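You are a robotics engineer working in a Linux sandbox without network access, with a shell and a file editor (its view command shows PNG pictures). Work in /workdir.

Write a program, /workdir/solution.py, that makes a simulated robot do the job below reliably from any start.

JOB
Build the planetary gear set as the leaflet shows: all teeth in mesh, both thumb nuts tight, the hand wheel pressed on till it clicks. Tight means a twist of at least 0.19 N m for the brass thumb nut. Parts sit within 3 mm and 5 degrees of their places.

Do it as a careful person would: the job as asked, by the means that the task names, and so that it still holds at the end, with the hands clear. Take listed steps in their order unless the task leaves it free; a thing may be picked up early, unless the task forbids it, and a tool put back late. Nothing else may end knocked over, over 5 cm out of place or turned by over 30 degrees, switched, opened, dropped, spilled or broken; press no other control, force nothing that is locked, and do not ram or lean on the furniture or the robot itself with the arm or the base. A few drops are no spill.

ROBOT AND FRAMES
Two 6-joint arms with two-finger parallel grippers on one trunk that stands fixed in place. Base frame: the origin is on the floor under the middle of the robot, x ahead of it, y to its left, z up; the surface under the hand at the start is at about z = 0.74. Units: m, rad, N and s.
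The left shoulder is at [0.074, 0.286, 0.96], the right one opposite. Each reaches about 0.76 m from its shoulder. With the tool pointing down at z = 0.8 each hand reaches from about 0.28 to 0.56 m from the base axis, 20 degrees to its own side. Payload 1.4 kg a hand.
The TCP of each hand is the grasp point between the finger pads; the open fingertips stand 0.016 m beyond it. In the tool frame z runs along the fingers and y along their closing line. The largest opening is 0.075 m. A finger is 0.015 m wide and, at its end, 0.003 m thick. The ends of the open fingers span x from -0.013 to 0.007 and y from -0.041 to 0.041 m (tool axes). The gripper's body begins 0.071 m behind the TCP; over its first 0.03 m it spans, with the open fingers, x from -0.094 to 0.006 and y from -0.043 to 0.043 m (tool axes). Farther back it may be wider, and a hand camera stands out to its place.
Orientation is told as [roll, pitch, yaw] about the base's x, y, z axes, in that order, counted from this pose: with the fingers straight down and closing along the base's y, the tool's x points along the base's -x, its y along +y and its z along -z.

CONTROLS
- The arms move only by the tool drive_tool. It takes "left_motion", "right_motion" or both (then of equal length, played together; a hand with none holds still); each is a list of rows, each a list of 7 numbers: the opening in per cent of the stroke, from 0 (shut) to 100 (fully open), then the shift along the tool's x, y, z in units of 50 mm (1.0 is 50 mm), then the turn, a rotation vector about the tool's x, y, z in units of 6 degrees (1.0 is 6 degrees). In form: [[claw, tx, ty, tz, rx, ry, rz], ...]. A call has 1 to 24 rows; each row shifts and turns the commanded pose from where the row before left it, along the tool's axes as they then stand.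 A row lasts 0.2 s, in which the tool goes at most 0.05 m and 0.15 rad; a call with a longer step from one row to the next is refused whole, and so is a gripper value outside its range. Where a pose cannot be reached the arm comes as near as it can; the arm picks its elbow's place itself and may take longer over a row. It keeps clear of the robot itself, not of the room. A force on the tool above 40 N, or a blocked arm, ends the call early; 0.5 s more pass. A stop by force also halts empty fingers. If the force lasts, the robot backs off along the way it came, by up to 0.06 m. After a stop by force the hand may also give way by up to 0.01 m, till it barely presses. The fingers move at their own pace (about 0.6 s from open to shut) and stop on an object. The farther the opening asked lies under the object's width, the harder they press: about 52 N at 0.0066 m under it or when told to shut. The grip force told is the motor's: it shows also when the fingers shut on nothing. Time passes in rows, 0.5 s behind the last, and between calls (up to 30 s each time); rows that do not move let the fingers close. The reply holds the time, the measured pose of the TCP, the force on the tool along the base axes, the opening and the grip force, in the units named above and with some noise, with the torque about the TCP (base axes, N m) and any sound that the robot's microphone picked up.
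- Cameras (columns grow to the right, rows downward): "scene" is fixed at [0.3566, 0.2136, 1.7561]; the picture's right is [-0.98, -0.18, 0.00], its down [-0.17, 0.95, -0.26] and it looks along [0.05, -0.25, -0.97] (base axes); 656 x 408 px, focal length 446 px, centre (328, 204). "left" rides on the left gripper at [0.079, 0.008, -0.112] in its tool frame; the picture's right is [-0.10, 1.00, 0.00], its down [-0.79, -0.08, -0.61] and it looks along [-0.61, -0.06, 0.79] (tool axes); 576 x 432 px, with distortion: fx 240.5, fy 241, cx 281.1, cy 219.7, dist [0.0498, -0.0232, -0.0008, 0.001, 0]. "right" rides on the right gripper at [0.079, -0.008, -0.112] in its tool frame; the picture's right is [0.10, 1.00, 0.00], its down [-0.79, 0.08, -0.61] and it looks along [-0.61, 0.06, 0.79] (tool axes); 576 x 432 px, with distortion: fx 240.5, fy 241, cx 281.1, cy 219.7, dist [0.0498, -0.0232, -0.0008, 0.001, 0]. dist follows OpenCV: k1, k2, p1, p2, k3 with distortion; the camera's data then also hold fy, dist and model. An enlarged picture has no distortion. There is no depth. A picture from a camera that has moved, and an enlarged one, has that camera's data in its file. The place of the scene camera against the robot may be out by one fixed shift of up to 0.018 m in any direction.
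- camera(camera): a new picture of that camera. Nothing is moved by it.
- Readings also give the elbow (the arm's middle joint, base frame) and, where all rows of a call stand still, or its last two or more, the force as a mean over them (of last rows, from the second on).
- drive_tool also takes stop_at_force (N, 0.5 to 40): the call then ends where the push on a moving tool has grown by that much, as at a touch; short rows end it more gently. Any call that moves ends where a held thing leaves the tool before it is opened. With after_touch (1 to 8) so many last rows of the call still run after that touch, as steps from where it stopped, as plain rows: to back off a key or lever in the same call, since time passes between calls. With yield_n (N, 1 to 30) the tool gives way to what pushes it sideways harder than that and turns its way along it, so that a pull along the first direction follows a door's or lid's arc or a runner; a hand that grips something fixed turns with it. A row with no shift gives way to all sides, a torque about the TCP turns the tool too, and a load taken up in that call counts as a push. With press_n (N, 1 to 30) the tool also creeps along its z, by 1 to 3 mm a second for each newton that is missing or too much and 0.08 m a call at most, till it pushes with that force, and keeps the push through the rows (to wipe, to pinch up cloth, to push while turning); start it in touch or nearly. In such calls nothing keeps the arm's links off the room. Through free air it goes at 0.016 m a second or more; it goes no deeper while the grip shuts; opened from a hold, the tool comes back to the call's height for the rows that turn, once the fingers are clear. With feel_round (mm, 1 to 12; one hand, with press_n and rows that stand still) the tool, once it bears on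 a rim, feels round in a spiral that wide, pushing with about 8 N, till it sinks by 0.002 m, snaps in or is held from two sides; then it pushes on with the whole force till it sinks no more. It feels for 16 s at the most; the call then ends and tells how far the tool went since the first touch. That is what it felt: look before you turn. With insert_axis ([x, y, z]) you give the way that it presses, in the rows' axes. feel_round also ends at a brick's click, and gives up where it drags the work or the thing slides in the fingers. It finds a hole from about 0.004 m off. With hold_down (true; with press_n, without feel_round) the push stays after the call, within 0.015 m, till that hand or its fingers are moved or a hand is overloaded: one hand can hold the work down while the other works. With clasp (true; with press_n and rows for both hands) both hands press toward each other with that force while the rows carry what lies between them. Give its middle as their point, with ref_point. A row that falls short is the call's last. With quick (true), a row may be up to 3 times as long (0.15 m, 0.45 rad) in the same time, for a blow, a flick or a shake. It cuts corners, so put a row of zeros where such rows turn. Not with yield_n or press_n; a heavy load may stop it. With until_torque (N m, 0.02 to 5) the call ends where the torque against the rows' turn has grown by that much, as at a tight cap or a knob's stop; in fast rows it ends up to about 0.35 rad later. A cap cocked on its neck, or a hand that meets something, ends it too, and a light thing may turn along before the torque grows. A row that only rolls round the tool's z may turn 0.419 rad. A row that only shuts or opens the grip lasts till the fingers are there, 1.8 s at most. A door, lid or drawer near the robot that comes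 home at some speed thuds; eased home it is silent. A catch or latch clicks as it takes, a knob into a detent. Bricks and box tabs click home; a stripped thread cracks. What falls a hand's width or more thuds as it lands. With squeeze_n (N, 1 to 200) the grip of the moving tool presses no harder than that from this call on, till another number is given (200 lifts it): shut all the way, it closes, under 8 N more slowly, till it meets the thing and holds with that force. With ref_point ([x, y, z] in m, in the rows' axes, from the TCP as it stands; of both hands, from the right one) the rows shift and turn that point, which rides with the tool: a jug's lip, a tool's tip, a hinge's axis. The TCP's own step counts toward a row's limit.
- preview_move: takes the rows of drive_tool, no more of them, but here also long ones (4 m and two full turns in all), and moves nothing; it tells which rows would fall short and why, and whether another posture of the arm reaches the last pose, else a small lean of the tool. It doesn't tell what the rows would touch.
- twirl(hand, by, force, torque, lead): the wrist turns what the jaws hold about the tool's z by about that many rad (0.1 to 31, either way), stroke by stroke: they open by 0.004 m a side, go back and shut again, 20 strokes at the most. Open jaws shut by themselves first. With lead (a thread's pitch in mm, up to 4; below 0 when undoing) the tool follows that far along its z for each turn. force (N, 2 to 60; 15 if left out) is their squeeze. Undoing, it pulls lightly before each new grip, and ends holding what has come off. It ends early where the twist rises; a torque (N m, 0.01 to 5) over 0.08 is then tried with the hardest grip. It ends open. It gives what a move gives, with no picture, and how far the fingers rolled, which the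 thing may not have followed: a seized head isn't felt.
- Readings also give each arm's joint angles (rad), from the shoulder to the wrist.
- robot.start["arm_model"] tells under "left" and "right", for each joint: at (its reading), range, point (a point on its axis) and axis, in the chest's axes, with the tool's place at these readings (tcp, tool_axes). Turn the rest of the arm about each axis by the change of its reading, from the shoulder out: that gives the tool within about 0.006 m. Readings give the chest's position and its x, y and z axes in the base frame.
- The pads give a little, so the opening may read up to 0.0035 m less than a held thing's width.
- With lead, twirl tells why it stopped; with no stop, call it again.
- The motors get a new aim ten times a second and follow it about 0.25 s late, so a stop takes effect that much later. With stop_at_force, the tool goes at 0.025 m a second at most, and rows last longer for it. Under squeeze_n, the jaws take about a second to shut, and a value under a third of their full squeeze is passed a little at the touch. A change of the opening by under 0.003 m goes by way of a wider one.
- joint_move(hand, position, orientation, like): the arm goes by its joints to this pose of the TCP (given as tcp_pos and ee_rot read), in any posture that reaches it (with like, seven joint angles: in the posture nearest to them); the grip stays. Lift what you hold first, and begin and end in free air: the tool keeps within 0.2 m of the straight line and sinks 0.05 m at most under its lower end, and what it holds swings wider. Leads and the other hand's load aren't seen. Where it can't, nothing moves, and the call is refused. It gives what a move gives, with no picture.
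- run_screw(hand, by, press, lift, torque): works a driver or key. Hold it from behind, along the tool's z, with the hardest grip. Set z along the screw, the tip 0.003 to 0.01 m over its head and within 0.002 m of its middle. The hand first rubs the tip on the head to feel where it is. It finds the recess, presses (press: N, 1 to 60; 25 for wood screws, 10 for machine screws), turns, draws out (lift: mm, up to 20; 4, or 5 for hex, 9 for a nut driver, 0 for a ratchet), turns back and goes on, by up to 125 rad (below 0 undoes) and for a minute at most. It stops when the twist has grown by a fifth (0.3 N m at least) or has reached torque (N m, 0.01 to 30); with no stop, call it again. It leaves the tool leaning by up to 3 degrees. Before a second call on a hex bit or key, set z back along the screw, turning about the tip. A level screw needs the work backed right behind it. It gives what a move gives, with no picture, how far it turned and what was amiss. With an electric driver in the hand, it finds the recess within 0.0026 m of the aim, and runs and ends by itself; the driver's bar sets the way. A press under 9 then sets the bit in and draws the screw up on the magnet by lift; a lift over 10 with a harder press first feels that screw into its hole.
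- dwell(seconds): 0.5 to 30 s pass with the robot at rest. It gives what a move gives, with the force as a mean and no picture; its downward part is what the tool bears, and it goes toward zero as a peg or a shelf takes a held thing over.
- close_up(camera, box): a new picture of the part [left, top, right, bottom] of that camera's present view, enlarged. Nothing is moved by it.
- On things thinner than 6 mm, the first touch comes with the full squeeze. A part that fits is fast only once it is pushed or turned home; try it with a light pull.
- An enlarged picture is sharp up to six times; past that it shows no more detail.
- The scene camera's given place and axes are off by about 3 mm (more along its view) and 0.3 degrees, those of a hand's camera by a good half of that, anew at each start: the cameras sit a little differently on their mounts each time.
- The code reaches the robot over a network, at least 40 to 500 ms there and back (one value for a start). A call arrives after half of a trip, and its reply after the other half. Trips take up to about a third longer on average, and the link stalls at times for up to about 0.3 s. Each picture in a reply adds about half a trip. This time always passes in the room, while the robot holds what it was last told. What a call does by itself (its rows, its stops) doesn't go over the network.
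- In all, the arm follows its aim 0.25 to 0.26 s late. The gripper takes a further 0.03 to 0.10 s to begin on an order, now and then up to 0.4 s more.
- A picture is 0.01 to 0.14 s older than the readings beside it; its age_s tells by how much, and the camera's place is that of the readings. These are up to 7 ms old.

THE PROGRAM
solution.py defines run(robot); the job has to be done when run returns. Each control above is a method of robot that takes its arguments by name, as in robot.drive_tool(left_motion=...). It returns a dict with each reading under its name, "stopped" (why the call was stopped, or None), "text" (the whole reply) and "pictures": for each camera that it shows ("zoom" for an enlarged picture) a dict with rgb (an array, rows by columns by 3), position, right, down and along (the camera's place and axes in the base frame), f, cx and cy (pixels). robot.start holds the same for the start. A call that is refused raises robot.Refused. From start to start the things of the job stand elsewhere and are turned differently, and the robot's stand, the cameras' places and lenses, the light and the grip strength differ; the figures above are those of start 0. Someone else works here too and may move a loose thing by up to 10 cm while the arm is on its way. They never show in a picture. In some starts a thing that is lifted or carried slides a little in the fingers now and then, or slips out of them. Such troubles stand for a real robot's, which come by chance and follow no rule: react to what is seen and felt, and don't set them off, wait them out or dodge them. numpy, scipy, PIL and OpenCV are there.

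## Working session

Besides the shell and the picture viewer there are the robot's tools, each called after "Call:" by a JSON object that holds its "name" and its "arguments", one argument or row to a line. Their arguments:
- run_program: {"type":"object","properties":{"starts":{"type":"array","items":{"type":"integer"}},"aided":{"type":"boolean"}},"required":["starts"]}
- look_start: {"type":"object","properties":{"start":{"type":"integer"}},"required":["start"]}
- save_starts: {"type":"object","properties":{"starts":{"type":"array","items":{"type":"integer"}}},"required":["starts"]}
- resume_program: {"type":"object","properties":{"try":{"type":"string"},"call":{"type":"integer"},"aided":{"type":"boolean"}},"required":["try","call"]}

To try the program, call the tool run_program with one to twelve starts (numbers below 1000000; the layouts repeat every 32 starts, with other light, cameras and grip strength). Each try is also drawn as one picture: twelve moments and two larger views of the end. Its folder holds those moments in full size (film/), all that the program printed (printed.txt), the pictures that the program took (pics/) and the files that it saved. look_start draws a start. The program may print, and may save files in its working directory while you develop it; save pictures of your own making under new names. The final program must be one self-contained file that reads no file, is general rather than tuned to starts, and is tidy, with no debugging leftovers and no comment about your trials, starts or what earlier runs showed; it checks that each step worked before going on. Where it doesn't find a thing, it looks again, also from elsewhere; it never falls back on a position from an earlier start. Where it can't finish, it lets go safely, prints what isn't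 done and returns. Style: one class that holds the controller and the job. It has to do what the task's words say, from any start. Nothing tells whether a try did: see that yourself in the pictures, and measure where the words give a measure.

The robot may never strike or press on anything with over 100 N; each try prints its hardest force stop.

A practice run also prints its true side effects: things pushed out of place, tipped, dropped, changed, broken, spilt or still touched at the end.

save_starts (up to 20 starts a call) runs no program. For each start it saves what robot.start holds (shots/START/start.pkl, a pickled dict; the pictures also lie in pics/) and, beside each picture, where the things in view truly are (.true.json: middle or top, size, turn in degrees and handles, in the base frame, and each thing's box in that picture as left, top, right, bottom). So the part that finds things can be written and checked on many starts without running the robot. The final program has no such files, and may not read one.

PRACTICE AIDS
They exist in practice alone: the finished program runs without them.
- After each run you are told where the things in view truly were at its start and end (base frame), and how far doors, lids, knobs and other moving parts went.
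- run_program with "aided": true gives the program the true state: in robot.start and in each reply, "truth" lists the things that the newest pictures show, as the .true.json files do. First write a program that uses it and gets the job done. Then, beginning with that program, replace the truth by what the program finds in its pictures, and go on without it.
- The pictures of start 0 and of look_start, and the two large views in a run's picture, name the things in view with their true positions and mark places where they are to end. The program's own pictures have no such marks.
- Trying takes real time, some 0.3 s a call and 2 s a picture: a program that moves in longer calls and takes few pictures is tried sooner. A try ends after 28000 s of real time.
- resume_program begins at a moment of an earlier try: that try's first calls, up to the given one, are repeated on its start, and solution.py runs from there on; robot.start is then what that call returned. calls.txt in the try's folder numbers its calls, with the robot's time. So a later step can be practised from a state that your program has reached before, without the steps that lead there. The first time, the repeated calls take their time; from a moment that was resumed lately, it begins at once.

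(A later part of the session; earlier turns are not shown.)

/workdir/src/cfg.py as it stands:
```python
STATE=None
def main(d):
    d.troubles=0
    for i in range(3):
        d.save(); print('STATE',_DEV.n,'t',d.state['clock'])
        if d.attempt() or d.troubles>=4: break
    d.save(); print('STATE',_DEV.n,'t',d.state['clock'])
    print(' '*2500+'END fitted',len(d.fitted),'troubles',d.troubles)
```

```bash
cd /workdir; ls; ls runs; wc -l src/*; cat src/mk.sh dev/go.sh dev/log.sh; cat src/a_base.py
```

```text
dev
pics
runs
shots
solution.py
src
start0
002_start0
003_start0
004_start0
005_start0
006_start0
007_start0
008_start0
009_start0
010_start0
011_start0
012_start0
013_start0
014_start0
015_start0
016_start0
017_start0
018_start0
019_start1
019_start3
019_start4
019_start5
   382 src/a_base.py
   274 src/b_vision.py
   775 src/c_job.py
     8 src/cfg.py
    72 src/d_dev.py
  1428 src/final.py
     1 src/mk.sh
  2940 total
cd /workdir/src; cat a_base.py b_vision.py c_job.py > final.py; if [ "$1" = final ]; then cp final.py ../solution.py; else cat final.py d_dev.py > ../solution.py; fi; python3 -c "import ast;ast.parse(open('../solution.py').read())"
#!/bin/sh
# go.sh RUN CALL STEPS [MAXTROUBLES]
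if [ "$1" = 0 ]; then S=None; else S="'$(ls -d /workdir/runs/$(printf %03d $1)_*)/state_$(printf %04d $2).pkl'"; fi
cat > /workdir/src/cfg.py <<EOT
STATE=$S
def main(d):
    d.troubles=0
    for i in range($3):
        d.save(); print('STATE',_DEV.n,'t',d.state['clock'])
        if d.attempt() or d.troubles>=${4:-4}: break
    d.save(); print('STATE',_DEV.n,'t',d.state['clock'])
EOT
sh /workdir/src/mk.sh
#!/bin/sh
# log.sh RUN START : condensed log
d=/workdir/runs/$(printf %03d $1)_start$2; f=$d/log.txt; [ -f $f ] || f=$d/printed.txt
grep -v -E "^   \[[0-9]+\] .* (0\.[789]|1\.0)[0-9]/|survey|settle|^STATE|check .* (0\.[789]|1\.0|0\.0 0)|   END" $f | sed 's/ cpu .*//' | cut -c1-${3:-170}
"""Builds the planetary gear set.

The scene camera takes stock of the parts. Each arm is calibrated by looking at the plate, and the
plate is drawn to where the arms reach it well. Every part is then measured by the hand's camera
before it is gripped, measured again in the fingers over the plate, lowered gently and checked.
"""
import functools
import itertools
import math
from types import SimpleNamespace as Record

import cv2
import numpy as np
from scipy.optimize import least_squares

MM = 1e-3
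DEG = math.pi / 180
UP = np.array([0.0, 0.0, 1.0])
TABLE = 0.74
TRANSIT = TABLE + 0.076  # hands and what they carry pass above this height
PITCH = 1 * MM  # of the posts' thread
TIGHT = 0.3  # N m as read: the 0.19 that is asked, the wrist's friction and a margin


# ---------------------------------------------------------------- poses

def rot(x=0.0, y=0.0, z=0.0):
    """The matrix of a rotation vector."""
    return cv2.Rodrigues(np.array([x, y, z], float))[0]


def rotvec(R):
    v = np.array([R[2, 1] - R[1, 2], R[0, 2] - R[2, 0], R[1, 0] - R[0, 1]]) / 2
    sine = np.linalg.norm(v)
    return v if sine < 1e-9 else v * math.atan2(sine, (np.trace(R[:3, :3]) - 1) / 2) / sine


def pose(p=(0, 0, 0), R=None):
    T = np.eye(4)
    T[:3, 3] = p
    if R is not None:
        T[:3, :3] = R
    return T


def twist(x):
    return pose(x[:3], rot(*x[3:]))


def spin(angle, p=(0, 0, 0)):
    return pose(p, rot(z=angle))


def inv(T):
    return pose(-T[:3, :3].T @ T[:3, 3], T[:3, :3].T)


def apply(T, P):
    return np.asarray(P, float) @ T[:3, :3].T + T[:3, 3]


def raised(T, dz):
    return pose(dz * UP) @ T


def heading(T):
    return math.atan2(T[1, 0], T[0, 0])


def lean(T):
    return math.acos(np.clip(T[2, 2], -1, 1))


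def level(T, z=None):
    """The pose set upright, at its own height or at the given one."""
    return spin(heading(T), [*T[:2, 3], T[2, 3] if z is None else z])


def wrap(angle, period=2 * math.pi):
    return (angle + period / 2) % period - period / 2


def gap(A, B):
    """The horizontal distance of two poses."""
    return float(np.linalg.norm(A[:2, 3] - B[:2, 3]))


def turn_between(A, B):
    return float(np.linalg.norm(rotvec(A[:3, :3].T @ B[:3, :3])))


def camera_pose(picture):
    u, _, vt = np.linalg.svd(np.array([picture[k] for k in ("right", "down", "along")]).T)
    return pose(picture["position"], u @ vt)


# ---------------------------------------------------------------- arms

SHOULDER, UPPER_ARM, FOREARM, WRIST_LINK = 0.02, 0.264, 0.2523, 0.074
WRIST = np.array([-0.044, 0, -0.1663])  # in the tool frame
DOWN = np.diag([-1.0, 1, -1])
JOINT_LOW = np.array([-2.0, -1.0, 0.5, -1.15, -1.3, -1.92])
JOINT_HIGH = np.array([2.0, 1.95, 2.65, 1.7, 1.3, 1.92])
JOINT_STOPS = np.array([[-2.5, -1.5, 0.12, -1.28, -1.5, -2.04], [2.5, 2.04, 2.8, 1.76, 1.5, 2.04]])
STIFFNESS = np.array([80, 80, 80, 10, 10, 10])  # of the joints, N m/rad
# Expected sizes of an arm's errors: its base, joint zeros, sag by reach and the camera's mount.
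ARM_ERRORS = np.r_[[12 * MM] * 2, 3 * MM, [0.1 * DEG] * 2, DEG, [2 * DEG] * 6, [0.02] * 3,
                   [1.5 * MM] * 3, [0.2 * DEG] * 3]


def tool_pose(p, yaw=0.0, pitch=0.0, roll=0.0):
    return pose(p, rot(z=yaw) @ rot(y=pitch) @ rot(x=roll) @ DOWN)


def forward(base, q):
    """The tool's pose for the joint angles: swing, shoulder, elbow, wrist, side tilt and roll."""
    swing, shoulder, elbow, wrist, side, roll = q
    pitch = shoulder + elbow + wrist - math.pi
    r = SHOULDER + UPPER_ARM * math.sin(shoulder) + FOREARM * math.sin(shoulder + elbow)
    z = UPPER_ARM * math.cos(shoulder) + FOREARM * math.cos(shoulder + elbow)
    centre = rot(z=swing) @ [r - WRIST_LINK * math.sin(pitch), 0, z - WRIST_LINK * math.cos(pitch)]
    R = rot(z=swing) @ rot(y=pitch) @ rot(x=side) @ rot(z=roll) @ DOWN
    return pose(base + centre - R @ WRIST, R)


def inverse(base, T):
    """The joint angles for a pose of the tool; out of reach, those of the stretched arm."""
    x, y, z = apply(T, WRIST) - base
    swing = math.atan2(y, x)
    M = rot(z=-swing) @ T[:3, :3] @ DOWN
    pitch = math.atan2(M[0, 2], M[2, 2])
    r, z = math.hypot(x, y) - SHOULDER + WRIST_LINK * math.sin(pitch), z + WRIST_LINK * math.cos(pitch)
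    cosine = (r * r + z * z - UPPER_ARM ** 2 - FOREARM ** 2) / (2 * UPPER_ARM * FOREARM)
    elbow = math.acos(max(-1, min(1, cosine)))
    shoulder = math.atan2(r, z) - math.atan2(FOREARM * math.sin(elbow), UPPER_ARM + FOREARM * math.cos(elbow))
    return np.array([swing, shoulder, elbow, pitch + math.pi - shoulder - elbow,
                     -math.asin(max(-1, min(1, M[1, 2]))), math.atan2(M[1, 0], M[1, 1])])


def joint_errors(errors, q):
    """How far the joints truly stand from their readings."""
    hand = 0.13 * math.sin(q[1] + q[2] + q[3])
    fore = hand + FOREARM * math.sin(q[1] + q[2])
    return errors[6:12] + np.r_[0, errors[12:15] * [fore + UPPER_ARM * math.sin(q[1]), fore, hand], 0, 0]


def true_pose(base, errors, q):
    return twist(errors[:6]) @ forward(base, q + joint_errors(errors, q))


def joints_for(arm, T):
    """The readings at which the arm's tool truly stands at T."""
    q = true = inverse(arm.base, inv(twist(arm.errors[:6])) @ T)
    for _ in range(2):
        q = true - joint_errors(arm.errors, q)
    return q


def command_for(arm, T, push):
    """The command under which the tool stands at T and bears down with a force, and not sideways."""
    q = joints_for(arm, T)
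    if push:
        levers = np.array([forward(arm.base, q - e)[2, 3] - forward(arm.base, q)[2, 3] for e in np.eye(6) * 1e-4]) / 1e-4
        q = q + push * levers / STIFFNESS
    return forward(arm.base, np.clip(q, *JOINT_STOPS))


def reaches(arm, T):
    q = joints_for(arm, T)
    return bool((q > JOINT_LOW).all() and (q < JOINT_HIGH).all())


def radius(arm, T):
    return float(np.linalg.norm(T[:2, 3] - arm.base[:2]))


def to_cylinder(arm, T):
    """A tool pose as bearing, radius and height round the shoulder, with yaw, pitch and roll."""
    bearing = math.atan2(*(T[:2, 3] - arm.base[:2])[::-1])
    M = rot(z=-bearing) @ T[:3, :3] @ DOWN
    return np.array([bearing, radius(arm, T), T[2, 3], heading(M), -math.asin(M[2, 0]), math.atan2(M[2, 1], M[2, 2])])


def from_cylinder(arm, c):
    return tool_pose([*(arm.base[:2] + polar(c[1], c[0])[0]), c[2]], c[0] + c[3], c[4], c[5])


# Sections of a finger in the tool frame: z, from x, to x, thickness (mm).
FINGER = np.array([(16, -5, 7, 3), (-12, -29, 7, 8), (-35, -54, 7, 17), (-52, -90, 7, 25), (-100, -94, 7, 25)])
FINGER_TIP = np.array([7 * MM, 0, 16 * MM])
STROKE = 0.075


@functools.lru_cache
def finger_points(width):
    """Points on both fingers at this opening, in the tool frame."""
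    points = []
    for z in np.r_[16:-36:-3, -40:-101:-12]:
        x0, x1, thick = (np.interp(-z, -FINGER[:, 0], FINGER[:, k]) for k in (1, 2, 3))
        points += itertools.product(np.linspace(x0, x1, int((x1 - x0) / 5) + 2),
                                    np.linspace(0, thick, int(thick / 5) + 2) + width / MM / 2, [z])
    points = np.array(points) * MM
    return np.vstack([points, points * [1, -1, 1]])


def body_points(mount):
    """Points on the hand's camera, its stalk and the wrist, in the tool frame."""
    cube = np.array(list(itertools.product(np.linspace(-1, 1, 5), repeat=3)))
    return np.vstack([apply(mount, cube * 0.016 - [0, 0, 0.01]),
                      np.linspace(mount[:3, 3], WRIST, 24), WRIST + cube * 0.05])


# ---------------------------------------------------------------- shapes (given in mm)

def polar(r, a):
    return np.c_[r * np.cos(a), r * np.sin(a)]


def toothed(n, flank):
    """The outline of n teeth, each flank given as (radius, half width) from root to tip."""
    steps = np.arange(0, len(flank) - 0.9, 0.5)
    r, w = (np.interp(steps, range(len(flank)), column) for column in zip(*flank))
    a = np.arcsin(w / r)
    r, a = np.r_[r, r[::-1], r[0]], np.r_[-a, a[::-1], math.pi / n]
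    return polar(np.tile(r, n), (a + 2 * math.pi / n * np.arange(n)[:, None]).ravel())


def fluted(n, outer, depth):
    a = np.arange(8 * n) * math.pi / 4 / n
    return polar(outer - depth * (1 - np.cos(n * a)) / 2, a)


def rounded(discs, n=240):
    """The convex outline round discs (x, y, radius), in n even steps."""
    a = np.arange(360) * DEG
    reach = [x * np.cos(a) + y * np.sin(a) + r for x, y, r in discs]
    x, y, r = np.array(discs, float)[np.argmax(reach, 0)].T
    P = np.c_[x, y] + polar(r, a)
    P = np.vstack([P, P[:1]])
    s = np.r_[0, np.cumsum(np.linalg.norm(np.diff(P, axis=0), axis=1))]
    return np.array([np.interp(np.arange(n) * s[-1] / n, s, column) for column in P.T]).T


def prism(outline, z0, z1, edges, at=(0, 0), hole=None, weight=1.0):
    """An upright solid; outline and hole are radii or polygons round its axis.

    edges names what pictures show of it: top rim, bottom rim, sides, the hole's rim and lower rim.
    """
    def loop(o):
        if np.isscalar(o):
            o = polar(o, np.linspace(0, 2 * math.pi, int(np.clip(6 * o, 24, 160)), endpoint=False))
        radii = np.interp(np.linspace(-math.pi, math.pi, 1441), np.arctan2(o[:, 1], o[:, 0]),
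                          np.linalg.norm(o, axis=1), period=2 * math.pi)
        return o * MM, radii * MM

    s = Record(z0=z0 * MM, z1=z1 * MM, at=np.array(at) * MM, edges=edges, weight=weight,
               round=np.isscalar(outline), hole=None)
    s.outline, s.outer = loop(outline)
    s.radius = s.outer.max()
    if hole is not None:
        s.hole, s.inner = loop(hole)
    return s


def loops(s, z):
    """The outline of a solid, and that of its hole, at a height."""
    return [np.c_[o + s.at, np.full(len(o), z)] for o in (s.outline, s.hole) if o is not None]


def corners(solids, T):
    return apply(T, np.vstack([loops(s, z)[0][::4] for s in solids for z in (s.z0, s.z1)]))


def inside(s, P, grow=0.0):
    """Which points lie in the solid, grown by a margin."""
    x, y = P[..., 0] - s.at[0], P[..., 1] - s.at[1]
    r, k = np.hypot(x, y), np.rint((np.arctan2(y, x) / math.pi + 1) * 720).astype(int)
    hit = (r < s.outer[k] + grow) & (P[..., 2] > s.z0 - grow) & (P[..., 2] < s.z1 + grow)
    return hit if s.hole is None else hit & (r > s.inner[k] - grow)


def blocked(solids, P, eye, grow=-0.12 * MM):
    """Which of the lines from the points P to the eye pass through the solids."""
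    D = eye - P
    dz = np.where(np.abs(D[:, 2]) < 1e-7, 1e-7, D[:, 2])
    a = (D[:, :2] ** 2).sum(1) + 1e-12
    result = np.zeros(len(P), bool)
    for s in solids:
        Q = P[:, :2] - s.at
        b = (Q * D[:, :2]).sum(1)
        half = np.sqrt(np.maximum(b * b - a * ((Q * Q).sum(1) - (s.radius + grow) ** 2), 0))
        low, high = (s.z0 - grow - P[:, 2]) / dz, (s.z1 + grow - P[:, 2]) / dz
        t0 = np.maximum(np.maximum(np.minimum(low, high), (-b - half) / a), 0)
        t1 = np.minimum(np.minimum(np.maximum(low, high), (-b + half) / a), 1)
        i = np.flatnonzero((t1 > t0) & ~result)
        t = t0[i, None] + (t1 - t0)[i, None] * np.linspace(0.002, 0.998, 16)
        result[i] = inside(s, P[i, None] + t[..., None] * D[i, None], grow).any(1)
    return result


def contour(solids, eye):
    """Points, tangents and weights along the edges that the solids may show to the eye."""
    out = []
    for s in solids:
        for key, loop, z in (("t", s.outline, s.z1), ("b", s.outline, s.z0),
                             ("h", s.hole, s.z1), ("l", s.hole, s.z0)):
            if key in s.edges:
                t = np.roll(loop, -1, 0) - np.roll(loop, 1, 0)
                t /= np.linalg.norm(t, axis=1)[:, None]
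                out.append(np.c_[loop + s.at, np.full(len(t), z), t, np.tile([0, s.weight], (len(t), 1))])
        if "s" in s.edges:
            d = eye[:2] - s.at
            side = math.acos(min(1, s.radius / np.linalg.norm(d)))
            z = np.linspace(s.z0, s.z1, round((s.z1 - s.z0) / MM) + 2)[1:-1]
            for xy in s.at + polar(s.radius, math.atan2(d[1], d[0]) + np.array([side, -side])):
                out.append(np.c_[np.tile(xy, (len(z), 1)), z, np.tile([0, 0, 1, s.weight], (len(z), 1))])
    out = np.vstack(out)
    return out[:, :3], out[:, 3:6], out[:, 6]


# ---------------------------------------------------------------- the kit

def kind(name, solids, colour, period, handles, seats=(), entry=0, outline=None, proud=0):
    """A kind of part; lengths in mm, angles in degrees.

    period: the turn after which it looks the same (0 for a round part)
    handles: (x, y, heading, height of the finger tips, width) for each way to grip it
    seats: (x, y, z) of its places on the plate; entry: how far above them it meets other parts
    outline: the solid whose outline is sought from above
    proud: how far above its place it rests till it is screwed or pressed home
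    """
    return Record(name=name, solids=solids, colour=colour, period=period * DEG, entry=entry * MM, proud=proud * MM,
                  handles=[(spin(a * DEG, [x * MM, y * MM, z * MM]), w * MM) for x, y, a, z, w in handles],
                  seats=[pose(np.array(s) * MM) for s in seats], outline=outline or solids[0],
                  height=max(s.z1 for s in solids), radius=solids[0].radius)


PINS = [(x, y) for x in (-25.46, 25.46) for y in (-25.46, 25.46)]
POSTS = [(-86, 0), (86, 0)]
TEETH = [prism(toothed(12, [(14.4, 2.4), (17, 2.27), (18.7, 1.72), (20.4, 0.7)]), 1.5, 10, "b"),
         prism(toothed(12, [(14.4, 1.2), (17, 1.06), (18.7, 0.85), (20.3, 0.4)]), 0, 12.5, "t")]
SLAB = rounded([(x, y, 14) for x in (-89.8, 89.8) for y in (-61.7, 61.7)])

PLATE = kind("plate", [prism(SLAB, 0, 11.1, "t", weight=2), prism(SLAB, 0, 1, "b", weight=0.4),
                       prism(3.9, 12, 21.9, "tbs")]
             + [prism(3.9, 12, 32.9, "tbs", at) for at in PINS]
             + [prism(2.9, 12, 60, "bs", at, weight=0.5) for at in POSTS],
             "solid", 180, [(x, y, a, z, 7.8) for a in range(0, 360, 20)
                           for x, y, z in [(0, 0, 14)] + [(*at, 20) for at in PINS]])
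SUN = kind("sun gear", TEETH + [prism(7.45, 12, 38.7, "tbs"), prism(4.4, 38.7, 47.6, "tbs")], "yellow", 30,
           [(0, 0, a, 22, 15) for a in (0, 15)], [(0, 0, 12)], 10, prism(17.5, 0, 20, ""))
PLANET = kind("planet gear", TEETH + [prism(8.95, 12, 24, "tbsh", hole=4.17)], "green", 30,
              [(0, 0, a, 15, 18) for a in (0, 15)], [(*at, 12) for at in PINS], 21, prism(17.5, 0, 16, ""))
RING = kind("ring gear", [prism(65, 0, 21.5, "tbsh", hole=57.3),
                          prism(60, 0.3, 10, "l", hole=toothed(36, [(51.7, 4.0), (54, 3.0), (57.2, 1.4)]), weight=0.5),
                          prism(60, 0, 11.9, "h", hole=toothed(36, [(51.6, 4.06), (54, 3.5), (57.2, 3.1)]), weight=0.5)],
            "warm", 10, [(0, y, 0, 14.5, 7.7) for y in (-61.2, 61.2)], [(0, 0, 12)], 13,
            prism(65, 0, 22, "", hole=54))
SLEEVE = kind("spacer sleeve", [prism(7.85, 0, 27.7, "tbs"), prism(3.3, 27.1, 27.65, "")], "dark", 0,
              [(0, 0, 0, 15, 16)], [(*at, 12) for at in POSTS], 49)
BRIDGE = kind("bridge", [prism(rounded([(86, 0, 10.6), (-86, 0, 10.6), (0, 0, 16.6)]), 0, 8.1, "tbh", hole=7.9)],
              "blue", 180, [(x, 0, 0, 1.5, 33.6 - abs(x) / 8) for x in (0, -25, 25)], [(0, 0, 40)], 21)
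NUT = kind("thumb nut", [prism(fluted(18, 12.8, 0.75), 4.9, 14, "tbh", hole=3.75), prism(6, 0, 4.85, "")], "brass", 20,
           [(0, 0, 0, 4, 26)], [(*at, 48) for at in POSTS], 13, prism(12.5, 6, 14, ""), 6)
WHEEL = kind("hand wheel", [prism(fluted(14, 21.1, 1.8), 0, 16, "tb")], "red", 360 / 14,
             [(0, 0, 0, 4, 42)], [(0, 0, 50.3)], 9, prism(20, 0, 16, ""), 5)
LEAFLET_ORDER = [SUN, PLANET, RING, SLEEVE, BRIDGE, NUT, WHEEL]


def turns(k):
    """The turns that leave a part of this kind as it looks."""
    step = k.period or 15 * DEG
    return [spin(a) for a in np.arange(0, 2 * math.pi - step / 2, step)]


def grasp(handle, tilt):
    """The tool's pose for a handle, leaning about the fingers' closing line."""
    T = tool_pose([0, 0, 0], pitch=-tilt)
    tip = [-FINGER_TIP[0] * max(0, 1 - tilt / (45 * DEG)), 0, 0]
    return handle @ pose(tip - apply(T, FINGER_TIP)) @ T
```

```bash
cd /workdir; cat src/b_vision.py
```

```text
# ---------------------------------------------------------------- pictures

MAT_COLOUR = np.log([146, 176, 193]).astype(np.float32)


def pixel(view, P):
    """Where points of the base frame lie in a view."""
    X = apply(inv(view.pose), P)
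    return X[..., :2] / np.maximum(X[..., 2:], 1e-3) * view.f + view.centre


def sample(image, uv, border=cv2.BORDER_REPLICATE):
    uv = np.clip(uv, -1e4, 1e4).astype(np.float32)
    return cv2.remap(image, uv[..., 0], uv[..., 1], cv2.INTER_LINEAR, borderMode=border)


def make_view(picture, T, cast):
    """A picture taken from the pose T, freed of its camera's colour cast."""
    rgb = picture["rgb"].astype(np.float32)
    return Record(pose=T, f=picture["f"], centre=np.array([picture["cx"], picture["cy"]]) - 0.5,
                  size=np.array(rgb.shape[1::-1]), clear=np.ones(rgb.shape[:2], np.float32), masks={},
                  tone=cv2.GaussianBlur(np.sqrt(rgb + 8) * 14, (0, 0), 0.7),
                  log=np.log(cv2.GaussianBlur(rgb, (0, 0), 0.7) + 6) - cast)


def colour_cast(view):
    """How the mat, which is the commonest light blue on the table, differs from its usual colour."""
    x, y = np.meshgrid(np.arange(0.32, 0.64, 0.003), np.arange(-0.3, 0.45, 0.003))
    uv = pixel(view, np.dstack([x, y, np.full_like(x, TABLE)]))
    colours = sample(view.log, uv)[sample(view.clear, uv, cv2.BORDER_CONSTANT) > 0.5]
    r, g, b = colours.T
    colours = colours[(b - r > 0.03) & (b - r < 0.65) & (b - g < 0.3) & (b - g > -0.05)]
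    if len(colours) < 200:
        raise RuntimeError("the mat is not in view")
    return np.median(colours[colours[:, 1] >= np.median(colours[:, 1])], axis=0) - MAT_COLOUR


def colour_mask(view, colour):
    """From -1 to 1: how surely each pixel has this colour; 0 where the fingers hide it."""
    if colour not in view.masks:
        r, g, b = cv2.split(view.log)
        light = g - MAT_COLOUR[1]
        warm = np.minimum(np.maximum(r, g - 0.15) - b - 0.22, 0.25 - (g - r))
        terms = {"green": lambda: (g - r - 0.35, 2 * (g - b - 0.04)),
                 "blue": lambda: (b - r - 0.62, 2 * (b - g - 0.26)),
                 "warm": lambda: (warm,),
                 "yellow": lambda: (warm, 0.68 - (r - g)),
                 "brass": lambda: (np.maximum(warm, np.minimum(0.15 - (b - r), 2 * (light - 0.1))), 0.68 - (r - g)),
                 "red": lambda: (warm, r - g - 0.55),
                 "dark": lambda: (2 * (0.3 - np.abs(b - r)), 0.25 - (g - r), -0.85 - light),
                 "solid": lambda: (-0.15 * colour_mask(view, "mat"),),
                 "mat": lambda: (2 * (b - r - 0.165), 2 * (g - r - 0.07), 0.66 - (b - r), b - g + 0.06, light + 1.5)}
        view.masks[colour] = np.clip(np.minimum.reduce(terms[colour]()) / 0.15, -1, 1) * view.clear
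    return view.masks[colour]


def silhouette(view, solids, T, shrink):
    """The solids' shadow in a view that is shrunk by a whole factor."""
    image = np.zeros(view.size[::-1] // shrink, np.uint8)
    for s in solids:
        ends = pixel(view, apply(T, [[*s.at, s.z0], [*s.at, s.z1]]))
        for z in np.linspace(s.z0, s.z1, 2 + min(30, int(np.linalg.norm(ends[1] - ends[0]) / shrink / 1.5))):
            uv = [np.clip(pixel(view, apply(T, o)), -1e4, 1e4) for o in loops(s, z)]
            cv2.fillPoly(image, [np.int32(((o + 0.5) / shrink - 0.5) * 16) for o in uv], 1, shift=4)
    return image


def search(view, k, poses, reach, sigma):
    """The pose, moved across the view by up to reach, whose shadow best matches the part's colour.

    Its distance is the likeliest one for a place whose errors are sigma.
    """
    eye, place = view.pose[:3, 3], poses[0][:3, 3]
    scale = view.f / np.linalg.norm(place - eye)
    shrink = max(1, int(0.45 * MM * scale))
    w, h = view.size // shrink
    mask = cv2.resize(colour_mask(view, k.colour)[:h * shrink, :w * shrink], (w, h), interpolation=cv2.INTER_AREA)
    pad, rim = int(reach * scale / shrink) + 1, 2 * int(0.08 * k.radius * scale / shrink) + 3
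    mask = cv2.copyMakeBorder(mask, pad, pad, pad, pad, cv2.BORDER_CONSTANT, value=0)
    best = -math.inf, poses[0], np.zeros(2)
    for T in poses:
        shadow = silhouette(view, k.solids, T, shrink)
        wider = cv2.dilate(shadow, np.ones((rim, rim), np.uint8))
        x, y, w, h = cv2.boundingRect(wider)
        if w:
            template = (np.float32(2) * shadow - wider)[y:y + h, x:x + w]
            scores = cv2.matchTemplate(mask[y:y + h + 2 * pad, x:x + w + 2 * pad], template, cv2.TM_CCORR)
            _, score, _, peak = cv2.minMaxLoc(scores)
            if score > best[0]:
                best = score, T, (np.array(peak) - pad) * shrink
    _, T, shift = best
    ray = view.pose[:3, :3] @ np.r_[(pixel(view, place) + shift - view.centre) / view.f, 1]
    weighted = ray / np.square(sigma[:3])
    return pose(eye + ray * (weighted @ (place - eye)) / (weighted @ ray), T[:3, :3])


def measure(view, solids, T, reach, mask=None, others=()):
    """Finds the solids' edges in a view, within reach of where the pose T puts them.

    With a mask, only the outer outline is sought, as the border of that mask.
    others are the things that may hide the edges.
    """
    eye = apply(inv(T), view.pose[:3, 3])
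    P, tangent, weight = contour(solids, eye)
    uv = pixel(view, apply(T, P))
    keep = (uv > 3).all(1) & (uv < view.size - 4).all(1) & (sample(view.clear, uv[None])[0] > 0.99)
    keep &= ~blocked(solids, P, eye)
    for other in others:
        into = inv(other.pose) @ T
        keep &= ~blocked(other.kind.solids, apply(into, P), apply(into, eye), 0.5 * MM)
    normal = np.cross(tangent, eye - P)
    normal /= np.linalg.norm(normal, axis=1)[:, None] + 1e-12
    if mask is not None:
        left, right = (blocked(solids, eye + 2 * (P + side * 0.4 * MM * normal - eye), eye, 0) for side in (1, -1))
        keep &= left != right
        normal[left] *= -1
    if not keep.any():
        return None
    P, uv, normal, weight = P[keep], uv[keep], normal[keep], weight[keep]
    along = pixel(view, apply(T, P + 1e-4 * tangent[keep])) - uv
    across = along[:, ::-1] * [-1, 1] / (np.linalg.norm(along, axis=1)[:, None] + 1e-12)
    outward = ((pixel(view, apply(T, P + 1e-4 * normal)) - uv) * across).sum(1)
    across *= np.sign(outward)[:, None]
    scale = np.abs(outward) / 1e-4 + 1e-9
    span = max(2.0, reach * np.median(scale))
    s = np.arange(-round(2 * span) - 3, round(2 * span) + 4) / 2
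    lines = uv[:, None] + s[:, None] * across[:, None]
    if mask is None:
        profile = sum(sample(view.tone, lines + k * across[:, None, ::-1] * [1, -1]) for k in (-1, 0, 1)) / 3
        slope = (np.linalg.norm(profile[:, 2:] - profile[:, :-2], axis=2) - 1.2) / 6
    else:
        profile = sample(mask, lines)
        slope = (profile[:, :-2] - profile[:, 2:]) * (np.abs(profile[:, :-2] + profile[:, 2:]) < 1.6) * 3
    s, rows = s[2:-2], np.arange(len(P))
    before, here, after = slope[:, :-2], slope[:, 1:-1], slope[:, 2:]
    peaks = np.sqrt(np.maximum(here, 0)) * (here >= before) * (here > after) * np.exp(-(s / span) ** 2)
    k = peaks.argmax(1)
    a, b, c = before[rows, k], here[rows, k], after[rows, k]
    offset = s[k] + np.clip((a - c) / np.minimum(a - 2 * b + c, -1e-6), -1, 1) / 4
    return Record(P=P, uv=uv, normal=normal, miss=offset / scale, scale=scale, weight=weight,
                  found=np.clip(b, 0, 1) * (peaks[rows, k] > 0))


def fit(view, k, guess, sigma, others=(), start=None, coarse=(3, 2, 1), fine=(0.7, 0.5, 0.4)):
    """The pose of a part that best matches the view and a guess whose errors are sigma (mm, degrees).

    The outline of its colour is matched within the coarse reaches, then all its edges within the
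    fine ones (mm). The result tells what share of the edges was found in place, and how many.
    """
    stiffness = np.diag(1 / (np.array(sigma) * np.repeat([MM, DEG], 3)) ** 2)
    T = guess if start is None else start
    for reach, mask in [(r, colour_mask(view, k.colour)) for r in coarse] + [(r, None) for r in fine]:
        m = measure(view, k.solids, T, reach * MM, mask, others)
        if m is None:
            good, weight = np.zeros(1), np.ones(1)
            continue
        J = np.c_[m.normal, np.cross(m.P, m.normal)]
        noise = np.hypot(0.1 * MM, 0.35 / m.scale)
        back = inv(T) @ guess
        back = np.r_[back[:3, 3], rotvec(back)]
        x = np.zeros(6)
        for _ in range(5):
            error = (m.miss - J @ x) / np.maximum(0.6 * reach * MM, 2 * noise)
            w = m.weight * m.found / (1 + error ** 2) ** 2 / noise ** 2 / 8
            x = np.linalg.solve(J.T @ (J * w[:, None]) + stiffness, J.T @ (w * m.miss) + stiffness @ back)
        T = T @ twist(x)
        good, weight = (np.abs(m.miss - J @ x) < 2.2 * noise) & (m.found > 0.1), m.weight
    return Record(kind=k, pose=T, share=float(good @ weight / weight.sum()), count=int(good.sum()))


def find(view, thing, sigma, reach, others=()):
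    """Fits a thing that may lie as far as reach from its pose, and be turned a little."""
    k, start = thing.kind, thing.pose
    angles = np.arange(-4, 4) * min(k.period / 8, 3.75 * DEG) if k.period else [0]
    for span in (reach, 4 * MM):
        start = search(view, k, [pose(start[:3, 3], thing.pose[:3, :3]) @ spin(a) for a in angles], span, sigma)
    guess = pose(thing.pose[:3, 3], start[:3, :3])
    if k.radius < 0.05:
        return fit(view, k, guess, sigma, others, start)
    return max((fit(view, k, guess, sigma, others, start, (8, 5, 3, 2, 1), wide + (0.7, 0.5, 0.4))
                for wide in ((), (4, 3, 2, 1.2))), key=lambda seen: seen.share)


# ---------------------------------------------------------------- maps of the table

CELL = 1.5 * MM
MAP_ORIGIN = np.array([0.05, -0.66])
MAP_SHAPE = 880, 540
MAP_POINTS = np.dstack(np.meshgrid(*(np.arange(n) for n in MAP_SHAPE[::-1]))) * CELL + MAP_ORIGIN


def cell(P):
    return (np.asarray(P)[..., :2] - MAP_ORIGIN) / CELL


def lookup(image, P):
    column, row = np.moveaxis(np.clip(np.rint(cell(P)).astype(int), 0, np.array(MAP_SHAPE[::-1]) - 1), -1, 0)
    return image[row, column]


def disc(r):
    n = 2 * round(r / CELL) + 1
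    return cv2.getStructuringElement(cv2.MORPH_ELLIPSE, (n, n))


def draw(image, polygons, value=1):
    cv2.fillPoly(image, [np.int32(cell(P) * 16) for P in polygons], value, shift=4)
    return image


def footprints(things):
    """The map of what the things cover."""
    image = np.zeros(MAP_SHAPE, np.uint8)
    for t in things:
        draw(image, [apply(t.pose, loops(t.kind.solids[0], 0)[0])])
    return image


def heights(things):
    """The map of how high the things stand."""
    image = np.full(MAP_SHAPE, TABLE - 0.01, np.float32)
    tops = [[apply(t.pose, o) for o in loops(s, s.z1)] for t in things for s in t.kind.solids]
    for top in sorted(tops, key=lambda top: top[0][:, 2].max()):
        draw(image, top, float(top[0][:, 2].max()))
    return image


def distances(covered):
    """The map of the distance to what is covered."""
    return cv2.distanceTransform(np.uint8(covered == 0), cv2.DIST_L2, 5) * CELL


def overhead(views, colour, z):
    """The map of where the views show a colour, taking it to lie at the height z."""
    total = 0
    for view in views:
        lens = np.array([[view.f, 0, view.centre[0]], [0, view.f, view.centre[1]], [0, 0, 1]])
        plane = np.array([[CELL, 0, MAP_ORIGIN[0]], [0, CELL, MAP_ORIGIN[1]], [0, 0, z], [0, 0, 1]])
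        total = total + cv2.warpPerspective(colour_mask(view, colour), lens @ inv(view.pose)[:3] @ plane,
                                            MAP_SHAPE[::-1], flags=cv2.INTER_LINEAR | cv2.WARP_INVERSE_MAP)
    return np.uint8(total > 0)


def spot(views, k, ground):
    """Where patches of this kind's colour and shape lie amid the ground, with a score for each."""
    mask = overhead(views, k.colour, TABLE + (k.outline.z0 + k.outline.z1) / 2)
    if k.colour == "dark":
        _, labels, boxes, _ = cv2.connectedComponentsWithStats(mask)
        mask *= (boxes[:, 2:4].max(1) * CELL < 0.08)[labels]
    shrink = 1 if k.outline.round else 4
    mask, ground = (cv2.resize(np.float32(m), None, fx=1 / shrink, fy=1 / shrink, interpolation=cv2.INTER_AREA)
                    for m in (mask, ground))
    step = CELL * shrink
    half = int((k.radius + 0.016) / step)
    best, angles = np.zeros_like(mask), np.zeros_like(mask)
    for angle in [0.0] if k.outline.round else np.arange(0, math.pi, 3 * DEG):
        outline = [np.int32((apply(spin(angle), o)[:, :2] / step + half) * 16) for o in loops(k.outline, 0)]
        shape = cv2.fillPoly(np.zeros((2 * half + 1,) * 2, np.float32), outline, 1, shift=4)
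        rim = cv2.dilate(shape, disc(0.012 / shrink)) - cv2.dilate(shape, disc(0.003 / shrink))
        score = cv2.filter2D(mask, -1, shape / shape.sum() - rim / rim.sum())
        score *= np.clip(cv2.filter2D(ground, -1, rim / rim.sum()) / 0.45, 0, 1)
        angles[score > best] = angle
        best = np.maximum(best, score)
    found = []
    while len(found) < 8 and best.max() > 0.45:
        _, score, _, peak = cv2.minMaxLoc(best)
        near = cv2.circle(np.zeros(best.shape, np.uint8), peak, int(1.7 * k.radius / step), 1, -1) > 0
        middle = np.argwhere(near & (best > score - 0.03)).mean(0)[::-1]
        place = MAP_ORIGIN + ((middle + 0.5) * shrink - 0.5) * CELL
        found.append(Record(kind=k, score=score, pose=spin(angles[peak[::-1]], [*place, TABLE])))
        best[near] = 0
    return found
```

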